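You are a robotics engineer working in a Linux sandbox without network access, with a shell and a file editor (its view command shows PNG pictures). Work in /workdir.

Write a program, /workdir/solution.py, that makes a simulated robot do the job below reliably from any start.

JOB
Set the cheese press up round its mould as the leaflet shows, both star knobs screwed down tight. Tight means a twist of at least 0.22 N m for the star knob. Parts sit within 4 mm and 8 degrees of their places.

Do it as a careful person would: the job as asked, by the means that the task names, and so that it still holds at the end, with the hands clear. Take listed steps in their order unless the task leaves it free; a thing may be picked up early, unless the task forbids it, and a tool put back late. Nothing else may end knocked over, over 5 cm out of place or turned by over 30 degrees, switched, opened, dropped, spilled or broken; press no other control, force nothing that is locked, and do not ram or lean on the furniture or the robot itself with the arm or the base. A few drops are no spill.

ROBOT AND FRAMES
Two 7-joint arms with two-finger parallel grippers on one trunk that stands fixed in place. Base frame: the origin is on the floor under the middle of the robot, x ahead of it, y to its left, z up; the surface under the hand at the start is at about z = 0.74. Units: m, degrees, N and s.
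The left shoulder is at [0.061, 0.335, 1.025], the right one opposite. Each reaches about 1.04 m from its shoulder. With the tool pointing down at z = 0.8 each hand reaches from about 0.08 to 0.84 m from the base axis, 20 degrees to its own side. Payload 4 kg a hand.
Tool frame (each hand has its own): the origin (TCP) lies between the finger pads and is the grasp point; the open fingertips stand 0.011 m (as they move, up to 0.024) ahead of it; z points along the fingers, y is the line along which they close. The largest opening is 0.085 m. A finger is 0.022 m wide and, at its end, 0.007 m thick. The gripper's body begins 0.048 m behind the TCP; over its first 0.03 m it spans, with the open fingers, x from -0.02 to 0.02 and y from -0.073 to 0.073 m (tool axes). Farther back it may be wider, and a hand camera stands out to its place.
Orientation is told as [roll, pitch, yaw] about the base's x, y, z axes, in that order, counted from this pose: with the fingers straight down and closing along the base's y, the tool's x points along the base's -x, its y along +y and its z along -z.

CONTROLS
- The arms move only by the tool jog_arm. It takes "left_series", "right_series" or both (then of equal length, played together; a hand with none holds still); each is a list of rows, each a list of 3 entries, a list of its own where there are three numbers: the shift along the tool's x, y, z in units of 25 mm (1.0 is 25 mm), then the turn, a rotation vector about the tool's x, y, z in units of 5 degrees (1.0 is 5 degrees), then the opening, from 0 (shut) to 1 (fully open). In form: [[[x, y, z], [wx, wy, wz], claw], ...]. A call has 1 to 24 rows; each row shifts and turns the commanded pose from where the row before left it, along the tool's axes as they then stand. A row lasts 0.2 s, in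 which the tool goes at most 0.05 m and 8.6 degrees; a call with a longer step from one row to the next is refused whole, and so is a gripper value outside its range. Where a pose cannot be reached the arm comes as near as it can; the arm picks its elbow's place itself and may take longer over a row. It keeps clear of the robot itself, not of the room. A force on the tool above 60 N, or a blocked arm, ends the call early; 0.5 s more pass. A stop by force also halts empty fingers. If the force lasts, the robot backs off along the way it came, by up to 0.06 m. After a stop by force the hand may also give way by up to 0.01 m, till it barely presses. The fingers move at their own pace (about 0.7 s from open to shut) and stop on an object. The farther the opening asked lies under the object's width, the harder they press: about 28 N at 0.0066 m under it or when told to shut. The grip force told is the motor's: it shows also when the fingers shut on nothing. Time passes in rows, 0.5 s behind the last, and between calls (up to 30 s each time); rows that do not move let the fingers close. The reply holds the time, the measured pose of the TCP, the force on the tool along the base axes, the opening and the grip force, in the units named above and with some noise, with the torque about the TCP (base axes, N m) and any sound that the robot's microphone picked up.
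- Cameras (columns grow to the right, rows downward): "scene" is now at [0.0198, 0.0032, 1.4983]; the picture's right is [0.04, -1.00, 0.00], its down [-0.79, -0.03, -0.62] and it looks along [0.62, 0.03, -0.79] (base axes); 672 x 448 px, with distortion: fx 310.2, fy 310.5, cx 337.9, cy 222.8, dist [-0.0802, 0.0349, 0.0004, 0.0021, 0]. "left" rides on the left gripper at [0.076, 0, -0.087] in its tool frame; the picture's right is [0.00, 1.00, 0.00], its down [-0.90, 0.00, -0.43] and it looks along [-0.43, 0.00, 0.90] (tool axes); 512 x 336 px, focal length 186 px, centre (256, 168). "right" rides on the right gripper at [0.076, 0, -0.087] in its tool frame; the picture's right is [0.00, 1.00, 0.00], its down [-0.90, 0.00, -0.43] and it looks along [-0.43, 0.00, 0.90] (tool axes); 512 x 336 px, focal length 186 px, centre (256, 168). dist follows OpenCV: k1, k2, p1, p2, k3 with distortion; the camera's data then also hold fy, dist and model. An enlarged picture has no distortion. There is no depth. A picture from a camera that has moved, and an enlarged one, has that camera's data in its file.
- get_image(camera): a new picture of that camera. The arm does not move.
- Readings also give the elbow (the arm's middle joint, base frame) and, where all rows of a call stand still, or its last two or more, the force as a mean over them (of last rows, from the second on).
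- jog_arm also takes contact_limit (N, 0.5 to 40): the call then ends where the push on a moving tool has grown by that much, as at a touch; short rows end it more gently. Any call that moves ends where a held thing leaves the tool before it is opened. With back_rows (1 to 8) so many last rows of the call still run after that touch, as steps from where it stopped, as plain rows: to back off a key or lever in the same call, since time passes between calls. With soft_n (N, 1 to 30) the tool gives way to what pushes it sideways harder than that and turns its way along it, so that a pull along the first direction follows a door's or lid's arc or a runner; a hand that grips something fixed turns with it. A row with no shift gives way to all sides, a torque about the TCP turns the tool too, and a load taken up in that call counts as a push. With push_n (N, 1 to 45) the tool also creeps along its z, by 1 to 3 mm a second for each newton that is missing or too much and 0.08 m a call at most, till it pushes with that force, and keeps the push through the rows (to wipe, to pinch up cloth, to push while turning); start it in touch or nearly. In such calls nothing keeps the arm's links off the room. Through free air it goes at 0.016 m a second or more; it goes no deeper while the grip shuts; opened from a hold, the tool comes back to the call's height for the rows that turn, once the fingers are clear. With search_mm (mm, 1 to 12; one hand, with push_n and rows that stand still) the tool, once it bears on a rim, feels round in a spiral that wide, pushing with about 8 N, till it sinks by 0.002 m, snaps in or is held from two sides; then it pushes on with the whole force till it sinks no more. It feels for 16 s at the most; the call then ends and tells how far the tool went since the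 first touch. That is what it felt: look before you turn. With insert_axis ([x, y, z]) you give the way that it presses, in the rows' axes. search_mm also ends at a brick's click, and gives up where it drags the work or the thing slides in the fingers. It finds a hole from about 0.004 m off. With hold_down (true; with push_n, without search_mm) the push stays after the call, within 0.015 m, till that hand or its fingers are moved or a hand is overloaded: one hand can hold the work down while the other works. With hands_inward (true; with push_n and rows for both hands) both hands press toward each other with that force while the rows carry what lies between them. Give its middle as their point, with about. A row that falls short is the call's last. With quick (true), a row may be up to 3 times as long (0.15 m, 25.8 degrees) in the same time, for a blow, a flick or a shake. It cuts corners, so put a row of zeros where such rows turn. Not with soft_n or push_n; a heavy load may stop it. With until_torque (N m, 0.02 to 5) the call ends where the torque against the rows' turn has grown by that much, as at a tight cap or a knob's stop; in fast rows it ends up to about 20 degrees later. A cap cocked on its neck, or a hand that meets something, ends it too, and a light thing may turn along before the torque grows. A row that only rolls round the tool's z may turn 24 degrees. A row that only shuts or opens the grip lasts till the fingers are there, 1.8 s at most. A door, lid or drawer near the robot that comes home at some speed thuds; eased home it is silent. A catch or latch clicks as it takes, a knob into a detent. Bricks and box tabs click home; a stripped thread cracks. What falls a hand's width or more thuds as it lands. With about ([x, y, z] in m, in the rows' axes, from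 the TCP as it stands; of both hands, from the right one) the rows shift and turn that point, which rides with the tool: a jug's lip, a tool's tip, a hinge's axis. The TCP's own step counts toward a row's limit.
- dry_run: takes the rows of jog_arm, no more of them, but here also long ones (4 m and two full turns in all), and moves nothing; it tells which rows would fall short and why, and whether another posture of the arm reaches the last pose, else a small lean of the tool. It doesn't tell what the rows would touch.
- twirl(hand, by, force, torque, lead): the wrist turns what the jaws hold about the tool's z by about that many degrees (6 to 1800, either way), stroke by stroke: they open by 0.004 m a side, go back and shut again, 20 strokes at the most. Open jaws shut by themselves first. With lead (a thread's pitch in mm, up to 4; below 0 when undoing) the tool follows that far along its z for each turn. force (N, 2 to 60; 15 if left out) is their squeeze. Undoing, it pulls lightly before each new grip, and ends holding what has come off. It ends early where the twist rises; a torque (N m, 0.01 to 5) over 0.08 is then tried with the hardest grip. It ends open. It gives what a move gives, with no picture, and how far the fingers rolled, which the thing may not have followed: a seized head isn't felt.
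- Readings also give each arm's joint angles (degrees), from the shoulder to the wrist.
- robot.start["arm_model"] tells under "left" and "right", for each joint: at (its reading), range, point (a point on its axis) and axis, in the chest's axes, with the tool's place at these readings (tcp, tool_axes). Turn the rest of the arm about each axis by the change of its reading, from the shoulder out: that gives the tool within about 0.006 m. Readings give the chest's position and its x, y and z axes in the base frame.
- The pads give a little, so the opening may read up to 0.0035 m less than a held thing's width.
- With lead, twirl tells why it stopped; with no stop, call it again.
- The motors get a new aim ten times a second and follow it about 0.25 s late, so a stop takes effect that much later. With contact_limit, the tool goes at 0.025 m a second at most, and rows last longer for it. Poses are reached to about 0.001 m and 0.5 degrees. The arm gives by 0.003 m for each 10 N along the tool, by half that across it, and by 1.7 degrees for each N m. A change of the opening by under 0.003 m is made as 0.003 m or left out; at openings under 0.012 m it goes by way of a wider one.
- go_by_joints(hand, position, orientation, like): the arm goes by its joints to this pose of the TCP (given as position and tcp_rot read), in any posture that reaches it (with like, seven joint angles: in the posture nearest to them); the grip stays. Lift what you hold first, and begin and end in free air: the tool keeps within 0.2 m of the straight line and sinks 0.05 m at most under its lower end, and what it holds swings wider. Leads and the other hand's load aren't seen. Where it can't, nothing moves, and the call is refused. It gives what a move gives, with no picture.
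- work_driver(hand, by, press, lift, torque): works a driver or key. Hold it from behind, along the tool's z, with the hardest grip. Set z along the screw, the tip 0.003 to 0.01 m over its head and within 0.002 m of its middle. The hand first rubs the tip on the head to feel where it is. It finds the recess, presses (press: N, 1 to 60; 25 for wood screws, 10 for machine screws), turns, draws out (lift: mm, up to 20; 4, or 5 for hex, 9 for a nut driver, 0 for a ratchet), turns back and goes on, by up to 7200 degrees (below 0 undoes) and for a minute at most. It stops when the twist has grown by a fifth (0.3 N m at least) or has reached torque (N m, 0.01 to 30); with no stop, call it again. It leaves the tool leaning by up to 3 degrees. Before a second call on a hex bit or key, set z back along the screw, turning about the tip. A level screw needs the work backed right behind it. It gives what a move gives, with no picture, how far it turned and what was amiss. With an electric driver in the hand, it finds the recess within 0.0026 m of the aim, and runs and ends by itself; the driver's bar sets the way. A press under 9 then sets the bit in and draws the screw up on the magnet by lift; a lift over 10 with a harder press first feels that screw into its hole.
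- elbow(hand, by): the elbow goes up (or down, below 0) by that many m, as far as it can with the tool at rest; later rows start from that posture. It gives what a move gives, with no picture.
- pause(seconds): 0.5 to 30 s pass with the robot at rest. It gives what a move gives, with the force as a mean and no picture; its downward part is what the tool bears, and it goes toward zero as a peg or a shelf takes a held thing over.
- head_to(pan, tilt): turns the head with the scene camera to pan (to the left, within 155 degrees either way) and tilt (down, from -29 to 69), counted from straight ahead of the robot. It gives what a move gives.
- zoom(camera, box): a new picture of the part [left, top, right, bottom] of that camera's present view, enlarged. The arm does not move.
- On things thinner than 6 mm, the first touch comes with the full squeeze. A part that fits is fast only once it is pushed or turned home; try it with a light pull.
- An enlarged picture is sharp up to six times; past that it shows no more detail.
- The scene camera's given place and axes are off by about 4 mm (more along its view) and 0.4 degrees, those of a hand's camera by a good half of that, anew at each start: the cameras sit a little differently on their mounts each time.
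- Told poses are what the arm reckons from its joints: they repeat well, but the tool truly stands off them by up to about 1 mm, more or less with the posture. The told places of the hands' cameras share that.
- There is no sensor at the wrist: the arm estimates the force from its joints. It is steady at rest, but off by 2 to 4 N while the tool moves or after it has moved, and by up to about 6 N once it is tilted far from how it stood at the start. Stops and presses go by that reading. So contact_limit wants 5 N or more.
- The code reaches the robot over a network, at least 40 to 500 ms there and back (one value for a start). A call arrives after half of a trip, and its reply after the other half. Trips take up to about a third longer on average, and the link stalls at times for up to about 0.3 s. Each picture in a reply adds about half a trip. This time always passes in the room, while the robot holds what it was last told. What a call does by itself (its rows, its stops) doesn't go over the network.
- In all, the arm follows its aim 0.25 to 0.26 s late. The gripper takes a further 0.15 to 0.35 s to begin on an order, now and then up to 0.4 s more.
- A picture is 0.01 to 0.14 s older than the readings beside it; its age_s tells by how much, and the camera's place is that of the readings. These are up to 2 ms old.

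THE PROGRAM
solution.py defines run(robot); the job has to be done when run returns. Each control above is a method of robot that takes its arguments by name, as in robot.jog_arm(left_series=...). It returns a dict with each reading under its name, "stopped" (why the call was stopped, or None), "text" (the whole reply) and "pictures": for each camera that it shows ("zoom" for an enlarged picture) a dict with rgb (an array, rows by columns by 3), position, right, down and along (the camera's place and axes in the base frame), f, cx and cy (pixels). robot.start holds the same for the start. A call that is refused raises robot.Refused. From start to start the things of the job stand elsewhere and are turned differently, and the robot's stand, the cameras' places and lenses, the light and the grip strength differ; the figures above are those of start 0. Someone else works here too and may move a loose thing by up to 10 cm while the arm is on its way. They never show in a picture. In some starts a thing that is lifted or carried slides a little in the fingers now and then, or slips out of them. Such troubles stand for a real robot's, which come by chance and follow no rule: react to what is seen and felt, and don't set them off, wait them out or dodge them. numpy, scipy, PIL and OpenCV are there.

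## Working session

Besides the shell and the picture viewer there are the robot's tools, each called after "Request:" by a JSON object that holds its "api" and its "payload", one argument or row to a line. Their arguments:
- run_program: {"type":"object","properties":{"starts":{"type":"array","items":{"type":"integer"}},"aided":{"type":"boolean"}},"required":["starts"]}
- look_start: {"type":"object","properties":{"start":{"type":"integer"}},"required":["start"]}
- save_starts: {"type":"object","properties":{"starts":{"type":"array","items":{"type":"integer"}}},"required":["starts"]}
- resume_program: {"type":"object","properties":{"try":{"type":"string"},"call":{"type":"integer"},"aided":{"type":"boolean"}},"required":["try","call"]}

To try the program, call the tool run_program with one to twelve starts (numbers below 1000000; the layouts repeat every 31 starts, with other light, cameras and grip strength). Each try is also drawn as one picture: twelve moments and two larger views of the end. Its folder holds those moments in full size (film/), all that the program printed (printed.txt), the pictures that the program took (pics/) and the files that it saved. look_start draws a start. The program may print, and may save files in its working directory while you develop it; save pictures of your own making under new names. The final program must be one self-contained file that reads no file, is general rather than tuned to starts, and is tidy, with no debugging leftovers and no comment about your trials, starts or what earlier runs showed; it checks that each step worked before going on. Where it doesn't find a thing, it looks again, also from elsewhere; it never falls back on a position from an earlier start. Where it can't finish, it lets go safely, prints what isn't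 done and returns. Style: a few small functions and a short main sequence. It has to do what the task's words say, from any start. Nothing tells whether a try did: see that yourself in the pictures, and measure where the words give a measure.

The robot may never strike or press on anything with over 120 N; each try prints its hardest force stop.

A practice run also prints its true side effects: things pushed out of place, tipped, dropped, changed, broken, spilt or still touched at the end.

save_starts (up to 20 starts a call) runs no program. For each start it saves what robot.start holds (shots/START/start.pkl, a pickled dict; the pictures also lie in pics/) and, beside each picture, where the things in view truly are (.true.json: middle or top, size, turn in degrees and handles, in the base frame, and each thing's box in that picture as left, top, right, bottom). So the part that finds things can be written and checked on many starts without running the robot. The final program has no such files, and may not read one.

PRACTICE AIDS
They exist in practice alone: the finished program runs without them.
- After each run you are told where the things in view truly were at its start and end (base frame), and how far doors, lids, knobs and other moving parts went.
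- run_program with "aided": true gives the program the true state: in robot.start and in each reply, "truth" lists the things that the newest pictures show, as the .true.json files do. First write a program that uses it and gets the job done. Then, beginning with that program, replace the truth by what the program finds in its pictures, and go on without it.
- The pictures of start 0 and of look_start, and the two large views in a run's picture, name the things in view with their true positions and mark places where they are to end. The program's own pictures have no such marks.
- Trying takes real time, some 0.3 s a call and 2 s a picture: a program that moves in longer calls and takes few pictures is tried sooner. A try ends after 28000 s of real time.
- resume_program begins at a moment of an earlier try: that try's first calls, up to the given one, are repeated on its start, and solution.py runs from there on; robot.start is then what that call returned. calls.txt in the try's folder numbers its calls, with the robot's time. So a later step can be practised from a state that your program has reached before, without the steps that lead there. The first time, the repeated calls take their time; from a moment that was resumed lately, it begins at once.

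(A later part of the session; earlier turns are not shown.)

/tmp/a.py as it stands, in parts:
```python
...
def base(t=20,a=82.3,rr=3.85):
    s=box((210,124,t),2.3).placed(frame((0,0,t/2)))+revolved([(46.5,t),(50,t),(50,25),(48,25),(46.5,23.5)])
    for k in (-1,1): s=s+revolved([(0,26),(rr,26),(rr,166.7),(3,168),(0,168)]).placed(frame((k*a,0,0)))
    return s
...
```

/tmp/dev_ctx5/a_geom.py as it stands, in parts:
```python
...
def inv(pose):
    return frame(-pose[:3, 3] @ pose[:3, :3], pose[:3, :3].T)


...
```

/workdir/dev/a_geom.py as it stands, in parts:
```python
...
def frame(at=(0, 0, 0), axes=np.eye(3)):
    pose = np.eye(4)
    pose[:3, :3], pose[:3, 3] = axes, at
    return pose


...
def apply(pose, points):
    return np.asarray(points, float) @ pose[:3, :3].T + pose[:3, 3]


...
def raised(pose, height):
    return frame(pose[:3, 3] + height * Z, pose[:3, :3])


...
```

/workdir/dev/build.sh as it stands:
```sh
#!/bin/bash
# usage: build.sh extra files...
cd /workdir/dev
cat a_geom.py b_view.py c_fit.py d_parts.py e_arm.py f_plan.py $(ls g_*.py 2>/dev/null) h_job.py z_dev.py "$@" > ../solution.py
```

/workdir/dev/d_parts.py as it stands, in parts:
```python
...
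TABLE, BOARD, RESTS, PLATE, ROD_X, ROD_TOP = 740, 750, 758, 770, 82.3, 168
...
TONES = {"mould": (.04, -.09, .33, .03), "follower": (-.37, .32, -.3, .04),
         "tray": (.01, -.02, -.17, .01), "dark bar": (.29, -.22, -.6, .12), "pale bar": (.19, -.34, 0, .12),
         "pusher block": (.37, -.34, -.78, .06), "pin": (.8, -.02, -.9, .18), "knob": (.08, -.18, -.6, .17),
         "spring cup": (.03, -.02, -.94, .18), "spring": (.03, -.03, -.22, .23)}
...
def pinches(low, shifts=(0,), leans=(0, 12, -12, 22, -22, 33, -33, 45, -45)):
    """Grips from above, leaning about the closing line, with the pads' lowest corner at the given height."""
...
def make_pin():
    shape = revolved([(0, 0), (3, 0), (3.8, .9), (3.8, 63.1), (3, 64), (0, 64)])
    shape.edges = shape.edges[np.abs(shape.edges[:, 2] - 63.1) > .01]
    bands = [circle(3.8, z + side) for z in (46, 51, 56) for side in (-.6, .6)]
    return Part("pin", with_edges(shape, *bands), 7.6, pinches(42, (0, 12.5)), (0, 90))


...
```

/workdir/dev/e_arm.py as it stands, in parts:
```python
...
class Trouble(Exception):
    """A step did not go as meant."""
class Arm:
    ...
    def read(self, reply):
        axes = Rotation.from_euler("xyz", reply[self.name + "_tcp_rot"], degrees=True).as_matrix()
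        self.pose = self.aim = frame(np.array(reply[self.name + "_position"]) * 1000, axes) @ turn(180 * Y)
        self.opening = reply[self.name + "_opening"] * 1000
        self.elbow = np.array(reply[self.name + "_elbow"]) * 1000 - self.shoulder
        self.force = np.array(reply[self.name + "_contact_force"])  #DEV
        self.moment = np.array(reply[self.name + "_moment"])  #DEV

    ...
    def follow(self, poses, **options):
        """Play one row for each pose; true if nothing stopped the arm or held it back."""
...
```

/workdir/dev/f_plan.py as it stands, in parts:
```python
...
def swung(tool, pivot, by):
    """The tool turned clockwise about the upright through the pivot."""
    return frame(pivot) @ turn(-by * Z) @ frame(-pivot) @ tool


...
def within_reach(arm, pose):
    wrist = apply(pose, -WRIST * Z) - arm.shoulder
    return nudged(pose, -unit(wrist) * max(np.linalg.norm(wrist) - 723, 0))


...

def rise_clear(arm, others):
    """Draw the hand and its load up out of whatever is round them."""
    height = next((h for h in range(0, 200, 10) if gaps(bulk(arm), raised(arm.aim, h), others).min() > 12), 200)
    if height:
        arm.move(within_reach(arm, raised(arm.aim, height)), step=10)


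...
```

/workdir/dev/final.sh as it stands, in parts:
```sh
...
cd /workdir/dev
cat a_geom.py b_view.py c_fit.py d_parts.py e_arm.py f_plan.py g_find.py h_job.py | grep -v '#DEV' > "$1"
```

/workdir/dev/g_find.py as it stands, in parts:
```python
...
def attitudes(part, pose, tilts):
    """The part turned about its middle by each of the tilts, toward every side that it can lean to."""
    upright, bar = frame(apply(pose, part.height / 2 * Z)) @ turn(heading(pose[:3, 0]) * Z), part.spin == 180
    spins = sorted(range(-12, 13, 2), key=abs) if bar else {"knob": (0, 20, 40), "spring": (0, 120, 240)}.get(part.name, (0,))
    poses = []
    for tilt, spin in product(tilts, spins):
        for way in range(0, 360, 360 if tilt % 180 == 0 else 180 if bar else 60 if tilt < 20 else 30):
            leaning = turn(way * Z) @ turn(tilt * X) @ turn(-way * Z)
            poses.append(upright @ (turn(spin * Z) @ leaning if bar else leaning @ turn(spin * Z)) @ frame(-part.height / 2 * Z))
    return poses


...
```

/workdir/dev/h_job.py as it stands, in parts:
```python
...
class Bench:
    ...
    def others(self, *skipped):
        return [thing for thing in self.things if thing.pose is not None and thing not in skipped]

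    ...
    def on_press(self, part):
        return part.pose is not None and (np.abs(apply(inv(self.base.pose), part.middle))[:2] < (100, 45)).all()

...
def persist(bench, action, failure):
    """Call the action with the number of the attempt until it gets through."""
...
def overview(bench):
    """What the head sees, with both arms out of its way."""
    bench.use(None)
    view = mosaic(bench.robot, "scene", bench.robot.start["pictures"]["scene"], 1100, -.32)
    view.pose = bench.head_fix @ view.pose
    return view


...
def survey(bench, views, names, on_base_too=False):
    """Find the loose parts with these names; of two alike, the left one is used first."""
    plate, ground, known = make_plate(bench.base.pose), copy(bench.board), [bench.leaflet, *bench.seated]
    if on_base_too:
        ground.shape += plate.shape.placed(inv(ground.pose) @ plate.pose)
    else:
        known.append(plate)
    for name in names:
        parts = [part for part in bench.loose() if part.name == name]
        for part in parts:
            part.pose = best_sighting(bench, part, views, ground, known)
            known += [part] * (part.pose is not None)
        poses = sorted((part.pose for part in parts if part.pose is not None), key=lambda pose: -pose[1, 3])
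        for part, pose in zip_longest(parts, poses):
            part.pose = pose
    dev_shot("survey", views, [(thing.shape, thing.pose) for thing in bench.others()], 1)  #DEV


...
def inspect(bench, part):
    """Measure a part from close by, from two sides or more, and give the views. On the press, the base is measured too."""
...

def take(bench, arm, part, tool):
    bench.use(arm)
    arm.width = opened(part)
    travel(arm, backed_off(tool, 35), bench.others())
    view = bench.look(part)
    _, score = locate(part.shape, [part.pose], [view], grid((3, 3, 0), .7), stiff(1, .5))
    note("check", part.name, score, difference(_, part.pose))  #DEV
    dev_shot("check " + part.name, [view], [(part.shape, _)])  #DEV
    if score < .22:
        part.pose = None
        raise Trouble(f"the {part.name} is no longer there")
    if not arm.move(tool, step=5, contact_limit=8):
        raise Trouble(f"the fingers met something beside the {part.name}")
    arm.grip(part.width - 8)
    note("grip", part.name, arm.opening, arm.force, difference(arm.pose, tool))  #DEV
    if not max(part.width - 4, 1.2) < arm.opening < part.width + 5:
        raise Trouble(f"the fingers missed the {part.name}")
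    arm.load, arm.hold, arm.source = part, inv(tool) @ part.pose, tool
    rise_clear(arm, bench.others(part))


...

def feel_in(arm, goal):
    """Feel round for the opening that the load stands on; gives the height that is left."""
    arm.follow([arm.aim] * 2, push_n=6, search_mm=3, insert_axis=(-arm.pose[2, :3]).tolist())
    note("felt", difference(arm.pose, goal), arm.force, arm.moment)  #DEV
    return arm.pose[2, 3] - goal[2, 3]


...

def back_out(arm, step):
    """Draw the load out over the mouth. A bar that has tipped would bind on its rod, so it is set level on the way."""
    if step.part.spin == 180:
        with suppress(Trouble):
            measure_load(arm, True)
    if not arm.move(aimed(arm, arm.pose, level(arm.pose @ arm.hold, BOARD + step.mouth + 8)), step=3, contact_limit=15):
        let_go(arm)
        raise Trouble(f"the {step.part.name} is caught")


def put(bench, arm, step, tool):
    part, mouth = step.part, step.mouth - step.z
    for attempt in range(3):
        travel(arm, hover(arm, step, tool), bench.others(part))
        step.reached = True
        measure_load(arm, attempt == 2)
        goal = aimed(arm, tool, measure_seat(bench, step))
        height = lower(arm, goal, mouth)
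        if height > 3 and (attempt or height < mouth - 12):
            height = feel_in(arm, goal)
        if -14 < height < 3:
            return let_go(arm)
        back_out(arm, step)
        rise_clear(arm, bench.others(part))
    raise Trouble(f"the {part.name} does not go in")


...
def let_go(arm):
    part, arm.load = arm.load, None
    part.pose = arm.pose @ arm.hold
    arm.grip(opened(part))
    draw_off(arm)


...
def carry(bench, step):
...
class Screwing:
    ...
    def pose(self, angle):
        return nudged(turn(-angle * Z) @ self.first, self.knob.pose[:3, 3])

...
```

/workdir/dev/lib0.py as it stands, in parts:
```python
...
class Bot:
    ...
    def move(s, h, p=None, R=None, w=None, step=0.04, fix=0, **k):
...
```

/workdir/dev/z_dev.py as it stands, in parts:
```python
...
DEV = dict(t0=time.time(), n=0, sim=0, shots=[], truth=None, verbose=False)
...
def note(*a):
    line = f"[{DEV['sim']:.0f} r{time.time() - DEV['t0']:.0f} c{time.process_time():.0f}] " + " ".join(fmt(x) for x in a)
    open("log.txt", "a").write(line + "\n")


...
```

View /tmp/m.png

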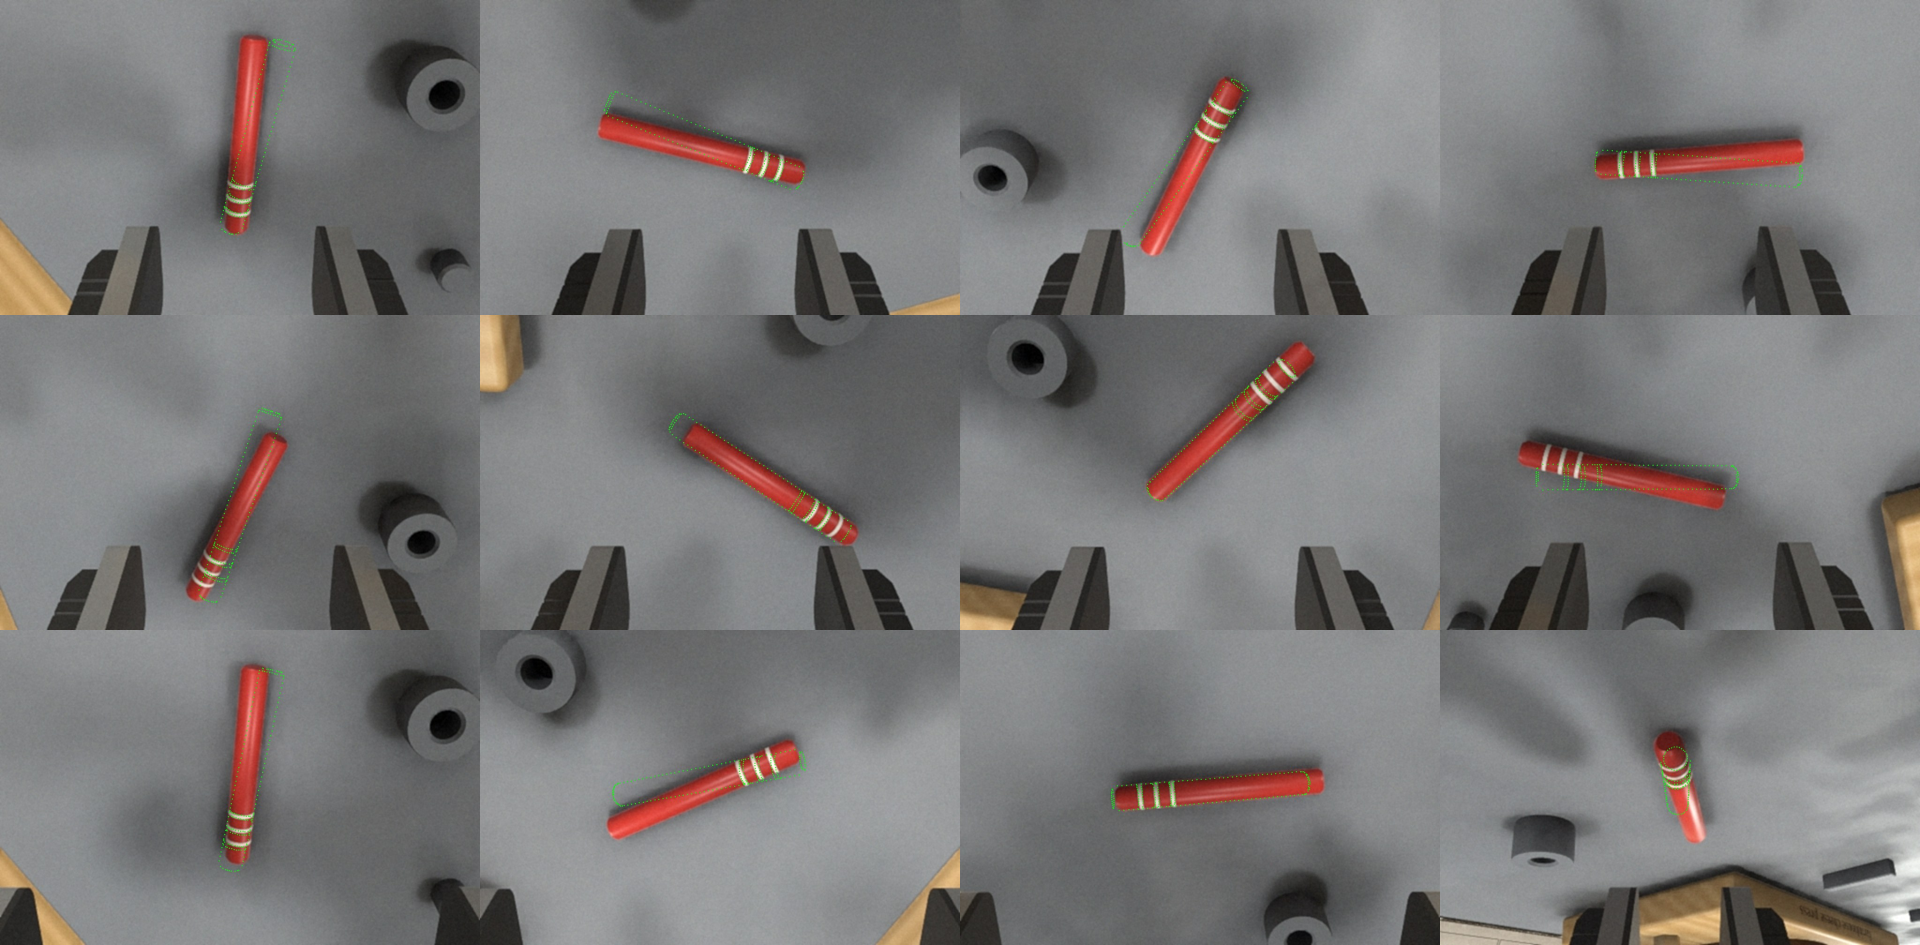

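```bash
cd /workdir/dev; ls ../runs/*/views.pkl | cut -d/ -f3 | tr '\n' ' '; python3 - <<'E'
def rep(old,new):
    global s
    assert s.count(old)==1,(s.count(old),old)
    s=s.replace(old,new)
s=open('g_find.py').read()
rep('''        for way in range(0, 360, 360 if tilt % 180 == 0 else 180 if bar else 60 if tilt < 20 else 30):
''','''        step = 180 if bar else 60 if tilt < 20 else 10 if tilt > 60 and part.radius > 25 else 30
        for way in range(0, 360, step) if tilt else [0]:
''')
open('g_find.py','w').write(s)
s=open('d_parts.py').read()
rep("pinches(42, (0, 12.5)), (0, 90))","pinches(42, (0, 12.5)), (0, 80, 90))")
open('d_parts.py','w').write(s)
s=open('f_plan.py').read()
rep('''def rise_clear(arm, others):
    """Draw the hand and its load up out of whatever is round them."""
''','''def rise_clear(arm, others, **options):
    """Draw the hand and its load up out of whatever is round them; true if nothing stopped it."""
''')
rep('''    if height:
        arm.move(within_reach(arm, raised(arm.aim, height)), step=10)
''','''    return not height or arm.move(within_reach(arm, raised(arm.aim, height)), step=10, **options)
''')
open('f_plan.py','w').write(s)
s=open('h_job.py').read()
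rep(s[s.index('def back_out('):s.index('def put(')],'')
rep('''def take(bench, arm, part, tool):
''','''def lift(bench, arm):
    """Draw the load up. If it binds on the press, set it back and let it go, so that the press is not carried off."""
    part, start = arm.load, arm.aim
    if not bench.on_press(part):
        rise_clear(arm, bench.others(part))
    elif not rise_clear(arm, bench.others(part), contact_limit=7):
        arm.move(start, step=2, contact_limit=20)
        let_go(arm)
        raise Trouble(f"the {part.name} is caught")


def take(bench, arm, part, tool):
''')
rep('''inv(tool) @ part.pose, tool
    rise_clear(arm, bench.others(part))
''','''inv(tool) @ part.pose, tool
    lift(bench, arm)
''')
rep('''        back_out(arm, step)
        rise_clear(arm, bench.others(part))
''','''        lift(bench, arm)
''')
rep('''def feel_in(arm, goal):
    """Feel round for the opening that the load stands on; gives the height that is left."""
    arm.follow([arm.aim] * 2, push_n=6, search_mm=3, insert_axis=(-arm.pose[2, :3]).tolist())
''','''def feel_in(arm, goal, reach):
    """Feel round for the opening that the load stands on; gives the height that is left."""
    arm.follow([arm.aim] * 2, push_n=6, search_mm=reach, insert_axis=(-arm.pose[2, :3]).tolist())
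''')
rep('''def put(bench, arm, step, tool):
''','''def put(bench, arm, step, tool):
    """Set the load on its seat. A bar that is on one rod only would bind if lifted, so it feels on for the other."""
''')
rep('''        if height > 3 and (attempt or height < mouth - 12):
            height = feel_in(arm, goal)
''','''        for reach in (3, 3, 6, 6, 9) if part.spin == 180 else (3,) if attempt or height < mouth - 12 else ():
            if 3 < height < mouth + 5:
                height = feel_in(arm, goal, reach)
''')
rep('''    if on_base_too:
        ground.shape''','''    if bench.top_bar.name not in names and bench.top_bar in bench.others():
        known.append(bench.top_bar)
    if on_base_too:
        ground.shape''')
open('h_job.py','w').write(s)
E
python3 undef.py
cat > x12.py <<'E'


# ---- practice only: both bars aimed askew onto the bare rods
_measure_seat = measure_seat


def measure_seat(bench, step):
    seat, rng = _measure_seat(bench, step), DEV["rng"]
    if step.part.name not in DEV:
        DEV[step.part.name] = by = rng.uniform(.9, 2.6) * rng.choice([-1, 1])
        note("TROUBLE askew", step.part.name, by, "grip at", inv(bench.working.hold)[0, 3])
        return swung(seat, apply(seat, ROD_X * rng.choice([-1, 1]) * X), by)
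    return seat


def set_up_press(bench):
    DEV["rng"] = np.random.default_rng(int(abs(bench.robot.start["pictures"]["scene"]["f"]) * 1000))
    for arm in bench.arms:
        persist(bench, partial(unfold, arm), "arm")
    persist(bench, partial(find_all, bench), "the press was not found")
    for step in (bench.steps[4], bench.steps[10]):
        try:
            inspect(bench, step.part)
        except Trouble:
            survey(bench, [overview(bench)], TONES)
            inspect(bench, step.part)
        carry(bench, step)
        note("TROUBLE IN", step.part.name)
        step.part.pose = bench.base.pose @ frame(26 * Z)
        bench.seated.append(step.part)
E
./build.sh y_aided.py x12.py
```

```text
008_start10 009_start10 010_start10 011_start10 013_start10 015_start10 015_start41 017_start10 018_start41 022_start41 025_start41 026_start31 026_start33 026_start36 027_start62 027_start63 027_start64 027_start65 027_start66 027_start67 027_start68 027_start69 027_start70 027_start71 027_start72 027_start73 028_start100 028_start102 028_start94 028_start98 030_start104 030_start99 032_start156 032_start159 032_start162 033_start128 033_start132 035_start128 unused {'aided_bench', 'dev_truth', 'resumed', 'run'}
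```

Request:
{"api": "run_program", "payload": {
  "starts": [304,307,300,303,308,284,290,289]
}}

```text
start 304: the program ran to its end; ended at 314 s after 103 calls; force stops 0; side effects: none; picture: runs/041_start304/film.png
truly, at the start (base frame, m): cheese press base middle [0.635, -0.01, 0.834], turned -90.0 degrees; whey tray middle [0.67, 0.175, 0.76], turned -90.0 degrees; filled cheese mould middle [0.673, -0.184, 0.775], turned 106.0 degrees; blue follower disc middle [0.645, -0.317, 0.766], turned 174.0 degrees; pusher block middle [0.674, 0.308, 0.767], turned 11.0 degrees; pale pressure bar middle [0.532, 0.037, 0.765], turned 91.0 degrees; red gauge pin middle [0.59, -0.2, 0.782], turned -90.0 degrees; spring cup middle [0.59, 0.385, 0.753], turned -140.0 degrees; steel spring middle [0.49, 0.236, 0.765], turned 52.0 degrees; spring cup middle [0.431, -0.256, 0.745], turned 72.0 degrees; steel spring middle [0.653, -0.433, 0.751], turned -180.0 degrees; dark top bar middle [0.449, 0.04, 0.758], turned -81.0 degrees; star knob middle [0.437, 0.315, 0.755], turned -65.0 degrees; star knob middle [0.57, -0.348, 0.759], turned -145.0 degrees; grey parts board middle [0.595, -0.01, 0.752], turned -90.0 degrees
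truly, at the end (base frame, m): cheese press base middle [0.634, -0.005, 0.834], turned -93.0 degrees; whey tray middle [0.67, 0.175, 0.76], turned -90.0 degrees; filled cheese mould middle [0.673, -0.184, 0.775], turned 106.0 degrees; blue follower disc middle [0.645, -0.317, 0.766], turned 174.0 degrees; pusher block middle [0.674, 0.308, 0.767], turned 11.0 degrees; pale pressure bar middle [0.634, -0.005, 0.784], turned 87.0 degrees; red gauge pin middle [0.59, -0.2, 0.782], turned -90.0 degrees; spring cup middle [0.59, 0.385, 0.752], turned -140.0 degrees; steel spring middle [0.49, 0.236, 0.765], turned 52.0 degrees; spring cup middle [0.431, -0.256, 0.745], turned 72.0 degrees; steel spring middle [0.653, -0.433, 0.751], turned -180.0 degrees; dark top bar middle [0.633, -0.005, 0.797], turned 87.0 degrees; star knob middle [0.436, 0.315, 0.754], turned -64.0 degrees; star knob middle [0.57, -0.348, 0.759], turned -145.0 degrees
The press is set up and both knobs are tight.
real 707.2679266929626 cpu 83.405150591

start 307: the program ran to its end; ended at 183 s after 69 calls; force stops 0; side effects: none; picture: runs/041_start307/film.png
truly, at the start (base frame, m): cheese press base middle [0.69, -0.04, 0.834], turned -89.0 degrees; whey tray middle [0.65, 0.333, 0.76], turned -115.0 degrees; filled cheese mould middle [0.761, -0.231, 0.775], turned 86.0 degrees; blue follower disc middle [0.631, -0.405, 0.766], turned -70.0 degrees; pusher block middle [0.789, 0.298, 0.767], turned -24.0 degrees; pale pressure bar middle [0.588, -0.041, 0.765], turned -89.0 degrees; red gauge pin middle [0.647, -0.23, 0.782], turned -89.0 degrees; spring cup middle [0.494, 0.166, 0.753], turned -81.0 degrees; steel spring middle [0.683, 0.154, 0.765],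 turned -127.0 degrees; spring cup middle [0.586, -0.219, 0.755], turned 146.0 degrees; steel spring middle [0.681, -0.337, 0.765], turned 175.0 degrees; dark top bar middle [0.535, -0.041, 0.764], turned -89.0 degrees; star knob middle [0.488, 0.242, 0.754], turned 61.0 degrees; star knob middle [0.733, -0.413, 0.759], turned 26.0 degrees; grey parts board middle [0.65, -0.04, 0.752], turned -89.0 degrees
truly, at the end (base frame, m): cheese press base middle [0.692, -0.041, 0.834], turned -90.0 degrees; whey tray middle [0.65, 0.333, 0.76], turned -115.0 degrees; filled cheese mould middle [0.761, -0.231, 0.775], turned 86.0 degrees; blue follower disc middle [0.631, -0.405, 0.766], turned -70.0 degrees; pusher block middle [0.789, 0.298, 0.767], turned -24.0 degrees; pale pressure bar middle [0.691, -0.041, 0.784], turned -90.0 degrees; red gauge pin middle [0.647, -0.23, 0.782], turned -89.0 degrees; spring cup middle [0.494, 0.167, 0.753], turned -80.0 degrees; steel spring middle [0.683, 0.154, 0.765], turned -127.0 degrees; spring cup middle [0.586, -0.219, 0.755], turned 146.0 degrees; steel spring middle [0.681, -0.337, 0.765], turned 175.0 degrees; dark top bar middle [0.584, -0.04, 0.764], turned -90.0 degrees; star knob middle [0.488, 0.242, 0.754], turned 61.0 degrees; star knob middle [0.733, -0.413, 0.759], turned 26.0 degrees
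Not done: the dark bar slipped out. The knobs are not tight. Parts not in place: tray, mould, follower, pusher block, spring cup, spring cup, spring, spring, pin, dark bar, knob, knob.
real 415.4193117618561 cpu 75.91033435

start 300: the program ran to its end; ended at 296 s after 89 calls; force stops 0; side effects: none; picture: runs/041_start300/film.png
truly, at the start (base frame, m): cheese press base middle [0.735, -0.01, 0.834], turned -90.0 degrees; whey tray middle [0.77, 0.175, 0.76], turned -90.0 degrees; filled cheese mould middle [0.78, -0.195, 0.775], turned -90.0 degrees; blue follower disc middle [0.567, -0.278, 0.766], turned -95.0 degrees; pusher block middle [0.787, 0.337, 0.767], turned 95.0 degrees; pale pressure bar middle [0.633, -0.01, 0.765], turned -90.0 degrees; red gauge pin middle [0.69, -0.2, 0.782], turned -90.0 degrees; spring cup middle [0.673, 0.157, 0.755], turned 127.0 degrees; steel spring middle [0.595, 0.354, 0.765], turned -133.0 degrees; spring cup middle [0.692, -0.164, 0.755], turned 53.0 degrees; steel spring middle [0.625, -0.277, 0.765], turned -168.0 degrees; dark top bar middle [0.582, -0.035, 0.764], turned 96.0 degrees; star knob middle [0.609, 0.165, 0.759], turned -145.0 degrees; star knob middle [0.787, -0.366, 0.759], turned -177.0 degrees; grey parts board middle [0.695, -0.01, 0.752], turned -90.0 degrees
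truly, at the end (base frame, m): cheese press base middle [0.737, -0.045, 0.834], turned -101.0 degrees; whey tray middle [0.77, 0.175, 0.76], turned -90.0 degrees; filled cheese mould middle [0.78, -0.196, 0.775], turned -89.0 degrees; blue follower disc middle [0.567, -0.278, 0.766], turned -95.0 degrees; pusher block middle [0.787, 0.337, 0.767], turned 95.0 degrees; pale pressure bar middle [0.722, -0.043, 0.783], turned -91.0 degrees; red gauge pin middle [0.69, -0.2, 0.782], turned -90.0 degrees; spring cup middle [0.673, 0.157, 0.755], turned 127.0 degrees; steel spring middle [0.595, 0.354, 0.765], turned -133.0 degrees; spring cup middle [0.692, -0.164, 0.755], turned 53.0 degrees; steel spring middle [0.625, -0.277, 0.765], turned -168.0 degrees; dark top bar middle [0.738, -0.046, 0.91], turned 79.0 degrees; star knob middle [0.609, 0.165, 0.759], turned -145.0 degrees; star knob middle [0.787, -0.366, 0.759], turned -177.0 degrees
Not done: the dark bar is caught. The knobs are not tight. Parts not in place: tray, mould, follower, pusher block, spring cup, spring cup, spring, spring, pin, dark bar, knob, knob.
real 750.1581037044525 cpu 89.023825853

start 303: the program ran to its end; ended at 229 s after 89 calls; force stops 0; side effects: none; picture: runs/041_start303/film.png
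truly, at the start (base frame, m): cheese press base middle [0.685, -0.014, 0.834], turned -88.0 degrees; whey tray middle [0.714, 0.172, 0.76], turned -88.0 degrees; filled cheese mould middle [0.736, -0.197, 0.775], turned -88.0 degrees; blue follower disc middle [0.784, -0.374, 0.766], turned 149.0 degrees; pusher block middle [0.777, 0.305, 0.767], turned 29.0 degrees; pale pressure bar middle [0.583, -0.017, 0.765], turned -88.0 degrees; red gauge pin middle [0.647, -0.205, 0.782], turned -88.0 degrees; spring cup middle [0.563, 0.208, 0.755], turned -179.0 degrees; steel spring middle [0.497, 0.357, 0.765], turned -169.0 degrees; spring cup middle [0.614, -0.218, 0.755], turned -87.0 degrees; steel spring middle [0.772, -0.289, 0.765], turned 62.0 degrees; dark top bar middle [0.511, -0.076, 0.761], turned -91.0 degrees; star knob middle [0.475, 0.222, 0.751], turned 135.0 degrees; star knob middle [0.545, -0.403, 0.759], turned 149.0 degrees; grey parts board middle [0.645, -0.015, 0.752], turned -88.0 degrees
truly, at the end (base frame, m): cheese press base middle [0.687, -0.014, 0.834], turned -88.0 degrees; whey tray middle [0.714, 0.172, 0.76], turned -88.0 degrees; filled cheese mould middle [0.736, -0.197, 0.775], turned -88.0 degrees; blue follower disc middle [0.784, -0.374, 0.766], turned 149.0 degrees; pusher block middle [0.777, 0.305, 0.767], turned 29.0 degrees; pale pressure bar middle [0.687, -0.015, 0.784], turned -88.0 degrees; red gauge pin middle [0.647, -0.205, 0.782], turned -88.0 degrees; spring cup middle [0.563, 0.208, 0.755], turned -179.0 degrees; steel spring middle [0.497, 0.357, 0.765], turned -169.0 degrees; spring cup middle [0.614, -0.218, 0.755], turned -87.0 degrees; steel spring middle [0.772, -0.289, 0.765], turned 62.0 degrees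; dark top bar middle [0.687, -0.014, 0.797], turned 92.0 degrees; star knob middle [0.475, 0.222, 0.751], turned 135.0 degrees; star knob middle [0.545, -0.403, 0.759], turned 149.0 degrees
The press is set up and both knobs are tight.
real 519.3579723834991 cpu 83.624091767

start 308: the program ran to its end; ended at 221 s after 72 calls; force stops 0; side effects: none; picture: runs/041_start308/film.png
truly, at the start (base frame, m): cheese press base middle [0.585, -0.01, 0.834], turned -90.0 degrees; whey tray middle [0.559, 0.176, 0.76], turned -96.0 degrees; filled cheese mould middle [0.621, -0.174, 0.775], turned 70.0 degrees; blue follower disc middle [0.674, -0.399, 0.766], turned 109.0 degrees; pusher block middle [0.684, 0.298, 0.767], turned -135.0 degrees; pale pressure bar middle [0.483, -0.01, 0.765], turned -90.0 degrees; red gauge pin middle [0.54, -0.2, 0.782], turned -90.0 degrees; spring cup middle [0.478, -0.169, 0.755], turned -13.0 degrees; steel spring middle [0.614, 0.378, 0.765], turned -36.0 degrees; spring cup middle [0.389, -0.143, 0.752], turned -99.0 degrees; steel spring middle [0.461, -0.43, 0.751], turned -179.0 degrees; dark top bar middle [0.43, -0.01, 0.764], turned -90.0 degrees; star knob middle [0.511, 0.39, 0.751], turned 17.0 degrees; star knob middle [0.633, -0.299, 0.759], turned -151.0 degrees; grey parts board middle [0.545, -0.01, 0.752], turned -90.0 degrees; cheese press leaflet middle [0.822, 0.005, 0.873], turned -88.0 degrees
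truly, at the end (base frame, m): cheese press base middle [0.585, -0.013, 0.834], turned -91.0 degrees; whey tray middle [0.559, 0.176, 0.76], turned -96.0 degrees; filled cheese mould middle [0.621, -0.174, 0.775], turned 70.0 degrees; blue follower disc middle [0.674, -0.399, 0.766], turned 109.0 degrees; pusher block middle [0.684, 0.298, 0.767], turned -135.0 degrees; pale pressure bar middle [0.483, -0.011, 0.765], turned -90.0 degrees; red gauge pin middle [0.54, -0.2, 0.782], turned -90.0 degrees; spring cup middle [0.478, -0.169, 0.755], turned -13.0 degrees; steel spring middle [0.614, 0.378, 0.765], turned -36.0 degrees; spring cup middle [0.389, -0.143, 0.752], turned -99.0 degrees; steel spring middle [0.461, -0.43, 0.751], turned -179.0 degrees; dark top bar middle [0.43, -0.01, 0.764], turned -90.0 degrees; star knob middle [0.511, 0.39, 0.751], turned 18.0 degrees; star knob middle [0.633, -0.299, 0.759], turned -151.0 degrees
Not done: the pale bar does not go in. The knobs are not tight. Parts not in place: tray, mould, follower, pusher block, pale bar, spring cup, spring cup, spring, spring, pin, dark bar, knob, knob.
real 539.1212859153748 cpu 73.536791612

start 284: the program ran to its end; ended at 104 s after 36 calls; force stops 0; side effects: none; picture: runs/041_start284/film.png
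truly, at the start (base frame, m): cheese press base middle [0.735, 0.07, 0.834], turned -90.0 degrees; whey tray middle [0.77, 0.255, 0.76], turned -90.0 degrees; filled cheese mould middle [0.78, -0.115, 0.775], turned -90.0 degrees; blue follower disc middle [0.712, -0.24, 0.766], turned -10.0 degrees; pusher block middle [0.771, 0.423, 0.767], turned 141.0 degrees; pale pressure bar middle [0.633, 0.069, 0.765], turned -90.0 degrees; red gauge pin middle [0.69, -0.121, 0.782], turned -90.0 degrees; spring cup middle [0.687, 0.301, 0.755], turned -64.0 degrees; steel spring middle [0.661, 0.405, 0.765], turned -17.0 degrees; spring cup middle [0.653, -0.134, 0.755], turned 47.0 degrees; steel spring middle [0.785, -0.282, 0.765], turned -103.0 degrees; dark top bar middle [0.58, 0.069, 0.764], turned -90.0 degrees; star knob middle [0.582, 0.33, 0.759], turned -131.0 degrees; star knob middle [0.688, -0.331, 0.751], turned 128.0 degrees; grey parts board middle [0.695, 0.069, 0.752], turned -90.0 degrees
truly, at the end (base frame, m): cheese press base middle [0.735, 0.07, 0.834], turned -90.0 degrees; whey tray middle [0.77, 0.255, 0.76], turned -90.0 degrees; filled cheese mould middle [0.78, -0.115, 0.775], turned -90.0 degrees; blue follower disc middle [0.712, -0.24, 0.766], turned -10.0 degrees; pusher block middle [0.771, 0.423, 0.767], turned 141.0 degrees; pale pressure bar middle [0.662, 0.063, 0.767], turned -90.0 degrees; red gauge pin middle [0.69, -0.121, 0.782], turned -90.0 degrees; spring cup middle [0.687, 0.301, 0.755], turned -64.0 degrees; steel spring middle [0.661, 0.405, 0.765], turned -17.0 degrees; spring cup middle [0.653, -0.134, 0.755], turned 47.0 degrees; steel spring middle [0.785, -0.282, 0.765], turned -103.0 degrees; dark top bar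 middle [0.58, 0.069, 0.764], turned -90.0 degrees; star knob middle [0.582, 0.33, 0.759], turned -131.0 degrees; star knob middle [0.688, -0.331, 0.751], turned 128.0 degrees
Not done: the pale bar slipped out. The knobs are not tight. Parts not in place: tray, mould, follower, pusher block, pale bar, spring cup, spring cup, spring, spring, pin, dark bar, knob, knob.
real 263.28912019729614 cpu 69.537037046

start 290: the program ran to its end; ended at 310 s after 79 calls; force stops 0; side effects: none; picture: runs/041_start290/film.png
truly, at the start (base frame, m): cheese press base middle [0.735, 0.09, 0.834], turned -90.0 degrees; whey tray middle [0.77, 0.275, 0.76], turned -90.0 degrees; filled cheese mould middle [0.804, -0.11, 0.775], turned -67.0 degrees; blue follower disc middle [0.601, -0.219, 0.766], turned 23.0 degrees; pusher block middle [0.879, 0.389, 0.757], turned 39.0 degrees; pale pressure bar middle [0.633, 0.09, 0.765], turned -90.0 degrees; red gauge pin middle [0.69, -0.1, 0.782], turned -90.0 degrees; spring cup middle [0.537, 0.285, 0.751], turned 142.0 degrees; steel spring middle [0.663, 0.275, 0.765], turned 71.0 degrees; spring cup middle [0.537, -0.141, 0.751], turned -51.0 degrees; steel spring middle [0.583, -0.142, 0.765], turned -137.0 degrees; dark top bar middle [0.51, 0.121, 0.746], turned -86.0 degrees; star knob middle [0.691, 0.45, 0.759], turned 14.0 degrees; star knob middle [0.757, -0.298, 0.759], turned -48.0 degrees; grey parts board middle [0.695, 0.09, 0.752], turned -90.0 degrees
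truly, at the end (base frame, m): cheese press base middle [0.732, 0.091, 0.834], turned -87.0 degrees; whey tray middle [0.77, 0.275, 0.76], turned -90.0 degrees; filled cheese mould middle [0.804, -0.11, 0.775], turned -67.0 degrees; blue follower disc middle [0.601, -0.219, 0.766], turned 23.0 degrees; pusher block middle [0.879, 0.389, 0.757], turned 39.0 degrees; pale pressure bar middle [0.732, 0.09, 0.784], turned -87.0 degrees; red gauge pin middle [0.69, -0.1, 0.782], turned -90.0 degrees; spring cup middle [0.537, 0.285, 0.751], turned 142.0 degrees; steel spring middle [0.663, 0.275, 0.765], turned 71.0 degrees; spring cup middle [0.537, -0.141, 0.751], turned -51.0 degrees; steel spring middle [0.583, -0.142, 0.765], turned -137.0 degrees; dark top bar middle [0.732, 0.092, 0.91], turned -87.0 degrees; star knob middle [0.691, 0.45, 0.759], turned 14.0 degrees; star knob middle [0.757, -0.298, 0.759], turned -48.0 degrees
Not done: the dark bar is caught. The knobs are not tight. Parts not in place: tray, mould, follower, pusher block, spring cup, spring cup, spring, spring, pin, dark bar, knob, knob.
real 671.8512816429138 cpu 82.532608915

start 289: the program ran to its end; ended at 313 s after 94 calls; force stops 0; side effects: none; picture: runs/041_start289/film.png
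truly, at the start (base frame, m): cheese press base middle [0.585, -0.11, 0.834], turned -90.0 degrees; whey tray middle [0.62, 0.075, 0.76], turned -90.0 degrees; filled cheese mould middle [0.63, -0.295, 0.775], turned -90.0 degrees; blue follower disc middle [0.601, -0.399, 0.766], turned -26.0 degrees; pusher block middle [0.644, 0.269, 0.767], turned -75.0 degrees; pale pressure bar middle [0.483, -0.11, 0.765], turned -90.0 degrees; red gauge pin middle [0.54, -0.3, 0.782], turned -90.0 degrees; spring cup middle [0.541, -0.259, 0.755], turned 173.0 degrees; steel spring middle [0.489, 0.12, 0.765], turned 50.0 degrees; spring cup middle [0.407, -0.26, 0.755], turned 15.0 degrees; steel spring middle [0.64, -0.478, 0.765], turned 56.0 degrees; dark top bar middle [0.43, -0.11, 0.764], turned -90.0 degrees; star knob middle [0.423, 0.129, 0.759], turned -174.0 degrees; star knob middle [0.549, -0.48, 0.759], turned 46.0 degrees; grey parts board middle [0.545, -0.11, 0.752], turned -90.0 degrees; cheese press leaflet middle [0.823, -0.132, 0.873], turned -88.0 degrees
truly, at the end (base frame, m): cheese press base middle [0.577, -0.135, 0.837], turned -76.0 degrees; whey tray middle [0.62, 0.075, 0.76], turned -90.0 degrees; filled cheese mould middle [0.63, -0.295, 0.775], turned -90.0 degrees; blue follower disc middle [0.601, -0.399, 0.766], turned -26.0 degrees; pusher block middle [0.644, 0.269, 0.767], turned -75.0 degrees; pale pressure bar middle [0.574, -0.136, 0.787], turned -76.0 degrees; red gauge pin middle [0.54, -0.3, 0.782], turned -90.0 degrees; spring cup middle [0.541, -0.259, 0.755], turned 173.0 degrees; steel spring middle [0.489, 0.12, 0.765], turned 50.0 degrees; spring cup middle [0.407, -0.26, 0.755], turned 15.0 degrees; steel spring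 middle [0.64, -0.478, 0.765], turned 56.0 degrees; dark top bar middle [0.647, -0.154, 0.787], turned -131.0 degrees; star knob middle [0.423, 0.129, 0.759], turned -174.0 degrees; star knob middle [0.549, -0.48, 0.759], turned 46.0 degrees
Not done: the dark bar is caught. The knobs are not tight. Parts not in place: tray, mould, follower, pusher block, spring cup, spring cup, spring, spring, pin, dark bar, knob, knob.
real 812.4815480709076 cpu 79.673183401
```

```bash
cd /workdir/runs; cat > /workdir/dev/bl.sh <<'E'
#!/bin/bash
for d in /workdir/runs/$1*; do echo "== $(basename $d)"; grep -E "askew|lowered|felt|swept|STOP|TROUBLE" $d/log.txt | sed -E 's/^\[([0-9]+) r[0-9]+ c[0-9]+\] +/\1 /; s/  +/ /g; s/jog_arm stopped in//; s/\((left|right) hand\)//; s/the force on the tool changed by as much as was asked; the comma?n?/contact/; s/it sank and bears again, or is held from two sides; the commande?d?/sank/' | grep -vE "STOP.*(contact|sank)" | cut -c1-120; done
E
chmod +x /workdir/dev/bl.sh; /workdir/dev/bl.sh 041
```

```text
== 041_start284
95 STOP left  row 7 : the held thing left the tool; the commanded pose is now the measu [685.7 57.4 939.8] [ 0.7 -0.8 -0
== 041_start289
98 TROUBLE askew pale bar -2.22 grip at 0.06
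108 lowered [-0.05 1.15 60.25 -0.02 -0.27 -0.11] [-0.5 1.1 1. ] [-0.9 3.1 1.6] [-0.24 -0.21 0.05]
126 felt [ 2.85 5.85 54.95 -0.55 0.2 2.78] [-1.7 -1.7 7. ] [ 0.06 -0.13 0.03]
139 felt [ 3.55 3.65 13.05 -2.25 -1.41 2.92] [0.4 1.2 0.8] [ 0.07 -0.08 0.15]
152 felt [ 1.65 2.35 -36.75 -1.66 -1.27 2.61] [-4.4 2.7 2.2] [ 0. -0.31 -0.04]
174 lowered [ 0.23 0.7 -1.12 -0.01 0.13 0.25] [-0.7 0.9 0. ] [ 0.3 1.5 -1.3] [-0.18 0.1 0.05]
178 TROUBLE IN pale bar
202 TROUBLE askew dark bar 2.16 grip at 0.00
212 lowered [ 0.45 -0.14 10.42 0.29 0.16 -0.05] [-0.6 0.6 0.1] [0.6 0.4 0.7] [-0.07 -0.06 0.12]
225 felt [-3.45 -8.44 10.62 -0.89 -0.77 -1.94] [ 4.2 -5.8 8.5] [-0.19 -0.12 -0.14]
234 felt [ 0.75 -16.94 10.12 -0.61 0.14 -2.15] [-0.5 3.7 1.2] [-0.4 -0.06 0.01]
253 felt [ 1.85 -10.74 10.42 -0.51 0.25 -4.95] [-5. -0.3 7.2] [-0.06 0.05 -0.27]
271 felt [-2.35 -9.44 9.62 -0.81 -0.07 -0.95] [-2.5 1.5 7.4] [-0.35 -0.05 0. ]
288 felt [ -2.55 -11.74 11.42 -0.23 0.44 0.65] [-5.7 6.3 5.1] [-0.22 0.21 -0.23]
== 041_start290
111 TROUBLE askew pale bar 1.49 grip at -11.73
124 lowered [ 1.19 -0.11 69.86 -0.46 0.1 0.02] [ 1.1 0.5 -0.9] [1.9 2.2 1. ] [-0.6 -0.04 -0.2 ]
129 felt [ 1.19 1.39 62.96 -3.77 -0.31 -0.64] [2.4 1.9 0.3] [-0.62 -0.06 -0.33]
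138 felt [ 4.59 1.99 54.56 -2.96 -0.08 2.03] [2.1 0.4 0.1] [-0.36 -0.09 -0.31]
155 felt [ 3.69 -0.01 -12.34 4.13 0.83 2.21] [ 2.5 -1. 0.9] [-0.42 0.04 -0.17]
160 TROUBLE IN pale bar
193 TROUBLE askew dark bar -2.57 grip at 9.65
208 lowered [ 0.01 1.36 8.91 0.03 -0.31 -0.21] [ 2.1 2.6 -0.5] [2.7 2.1 0.9] [-0.44 -0.11 -0.26]
225 felt [-0.39 1.46 8.61 -0.06 -0.56 0.35] [6.1 3.5 4.2] [-0.35 -0.16 -0.48]
242 felt [-0.59 1.56 8.71 0.25 -0.46 2.89] [5.9 4.8 5.3] [-0.44 -0.08 -0.19]
261 felt [-4.09 1.66 8.61 -0.14 -0.65 2.31] [ 7. -3.5 4.3] [-0.38 0.12 -0.38]
280 felt [-5.19 -0.84 7.01 -0.06 -0.48 0.5 ] [ 6.4 -4.5 4.3] [-0.75 0.03 -0.23]
286 felt [-5.79 -0.54 6.51 0.69 0.4 0.05] [-0.3 4.4 -1.4] [-0.66 0. -0.16]
== 041_start300
110 TROUBLE askew pale bar -2.25 grip at -6.83
118 lowered [ 0.84 0.33 70.98 0.09 0.11 0.06] [ 0.7 1.2 -0.6] [1.1 1.1 2.4] [-0.22 -0.08 0.26]
121 felt [ 0.04 -1.27 59.78 1.29 0.16 0.36] [-0.9 0.6 2.3] [-0.2 -0.27 0.14]
133 felt [ -4.96 -10.27 57.18 1.3 -0. 0.75] [-1. 2. -1.3] [-0.11 -0.23 -0.1 ]
149 felt [-11.96 8.53 -9.32 1.22 -0.31 3.42] [0.4 2.2 2.9] [-0.09 -0.22 0.2 ]
154 TROUBLE IN pale bar
185 TROUBLE askew dark bar -1.33 grip at -8.54
194 lowered [ 0.66 -1.32 13.73 0.32 0.1 0.07] [ 2.3 2.3 -0.6] [ 1.6 1.6 -0.2] [-0.15 0.09 0.47]
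213 felt [ 1.46 -6.02 10.83 0.62 0.06 -1.73] [-4.4 3.4 4.8] [-0.05 -0.13 -0.09]
225 felt [ 2.26 -14.42 9.83 0.69 -0.35 0.64] [0.6 4.7 2.6] [-0.14 -0.09 0.2 ]
243 felt [ 6.06 -25.62 10.63 1.02 0. -3.03] [-2. 8.2 5.5] [-0.05 0. -0.04]
261 felt [ 5.56 -35.02 9.73 0.29 -0.25 -2.19] [-5.2 -3.1 7.2] [-0.27 -0.01 0.09]
279 felt [ 1.96 -46.72 8.93 0.14 -1.23 -6.79] [2.3 0.4 6.1] [-0.38 -0.37 -0.25]
== 041_start303
97 TROUBLE askew pale bar 1.49 grip at -3.87
106 lowered [-0.21 -0.76 60.78 0.09 0.04 0.24] [-0.3 0.1 2.1] [1.4 0.4 4.5] [-0.25 0.13 0.18]
112 felt [-1.31 -1.56 55.38 0.2 -0.42 0.25] [ 1. -0.3 3.5] [-0.13 0.12 0.1 ]
124 felt [ -0.31 0.14 -19.62 -4.11 0.06 0.57] [1.8 0.3 3. ] [-0.21 0.17 0.12]
144 lowered [ 0.28 -0.1 -0.57 0.06 0.07 0.05] [-0.4 0.3 0.2] [1.1 0.1 2. ] [-0.28 0.16 0.2 ]
149 TROUBLE IN pale bar
179 TROUBLE askew dark bar -1.08 grip at 4.44
188 lowered [ 0.06 0.06 23.59 -0.05 -0.05 -0.27] [ 0.4 -0.3 1.9] [ 2.2 -1.1 3.2] [-0.13 0.29 0.2 ]
198 felt [ -1.64 -1.74 -56.81 3.73 0.52 -0.56] [1.8 0.5 1.2] [-0.27 0.18 0.13]
216 lowered [ 0.08 -0.27 -1.3 -0.02 -0.04 -0.21] [1.2 0.3 1.7] [-0.1 0.3 2.2] [-0.33 0.03 0.01]
220 TROUBLE IN dark bar
== 041_start304
97 TROUBLE askew pale bar 1.95 grip at -2.78
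107 lowered [ 0.25 -0.08 70.78 -0.07 -0.17 -0.02] [ 0.6 1.9 -0.9] [1. 2.6 0.5] [-0.53 0.32 0.22]
111 felt [-0.35 1.92 62.18 -1.56 0.09 -0.38] [1.3 2.1 0.7] [-0.17 0.18 0.21]
122 felt [ 2.35 2.22 52.98 -1.08 -0.65 2.89] [ 1.2 0.7 -0.6] [0. 0.04 0.22]
129 felt [ 2.65 1.02 33.48 -0.28 -0.66 2.58] [1.9 0.8 0.7] [-0.07 0.22 0.23]
141 felt [ 2.75 0.72 -46.52 0.24 0.31 3.49] [ 1.9 2. -1.3] [-0.18 -0.04 -0.01]
165 lowered [-0.15 -0.25 -0.15 0.16 -0.11 0.09] [-0.7 1.3 -1.2] [0.6 4.2 0.9] [-0.19 -0.02 0.28]
170 TROUBLE IN pale bar
213 TROUBLE askew dark bar 2.20 grip at -2.11
223 lowered [ 0.03 -0.11 23.42 -0.4 -0.07 0.11] [ 0.6 -0.4 -3. ] [-0.6 0.7 -0.7] [-0.21 -0.02 0.16]
228 felt [ 0.43 3.59 12.02 -3.41 -0.29 -0.12] [ 0.5 1.1 -2.1] [-0.33 0.13 0.08]
244 felt [ 2.93 8.59 12.02 -2.93 -0.51 -3.36] [-3. 7. 4.1] [0.17 0.22 0.04]
262 felt [-1.77 9.99 9.92 -4.58 -0.78 -6.73] [-0.3 -1.7 4.7] [-0.14 -0.02 0.18]
278 felt [ -6.17 7.79 -61.78 3.84 2.12 -9.81] [ 1.7 -4.1 -0.8] [0.14 0.19 0.1 ]
297 lowered [ 0.07 0.62 -1.55 -0.15 0.2 -0.05] [ 1. -0.4 -2. ] [-0.6 -1. -1.2] [ 0.11 -0.11 0.29]
302 TROUBLE IN dark bar
== 041_start307
95 TROUBLE askew pale bar 1.16 grip at -4.23
105 lowered [ 0.19 -1.02 59.78 0.29 0.16 0.07] [ 0.4 -0.8 -0.7] [ 1.3 -0.8 0.3] [0.31 0.19 0.18]
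112 felt [-0.41 -1.52 52.68 -0.62 -0.76 -0.2 ] [1.5 0. 0.3] [ 0.11 0.12 -0.02]
121 felt [ 0.09 -0.52 -23.92 -2.92 -0.45 -0.28] [ 1.6 -0.4 0.3] [0.05 0.22 0.11]
143 lowered [-0.19 0.04 -0.87 0.04 -0.08 0.14] [ 1.9 0.5 -0.2] [ 1.5 -0.4 -0.4] [ 0.11 0.22 -0.01]
148 TROUBLE IN pale bar
173 STOP right  row 7 : the held thing left the tool; the commanded pose is now the meas [613. -46.3 931.7] [-0.1 -0.4 -
== 041_start308
95 TROUBLE askew pale bar 1.16 grip at -0.07
106 lowered [ 0.46 -0.34 64.59 0.38 0. -0.03] [-1.6 1.7 -1.6] [-0.4 1. -1.1] [-0.29 -0.25 -0.1 ]
120 felt [-3.74 -0.44 28.29 -1.62 -0.06 -0.83] [-0.7 0.1 0.3] [-0.1 -0.26 0.06]
128 felt [ -2.54 -0.04 -37.11 -3.13 -0.53 -0.81] [-0.3 2.3 -1.1] [-0.52 -0.06 0.06]
149 lowered [ 0.41 0.06 28.63 -0.3 -0.09 -0.25] [-2.1 2. -0.6] [-2.5 0.8 -1.4] [-0.18 -0.19 0. ]
156 felt [ 1.41 -0.44 14.33 0.01 0. 0.35] [-0.7 0.3 0.4] [-0.13 -0.2 -0.02]
163 felt [ 1.41 -0.14 -36.17 0.21 0.2 0.13] [-0.7 0. -0.2] [-0.11 -0.15 0.06]
183 lowered [-0.79 -0.42 35.95 0.22 -0.03 0.09] [-2. -0.8 0.4] [-0.8 1.7 1. ] [-0.47 -0.19 0.04]
191 felt [ -0.19 1.18 -38.55 0.02 -0.13 -0.31] [-1.4 0. 1.8] [ 0.03 -0.11 0.14]
```

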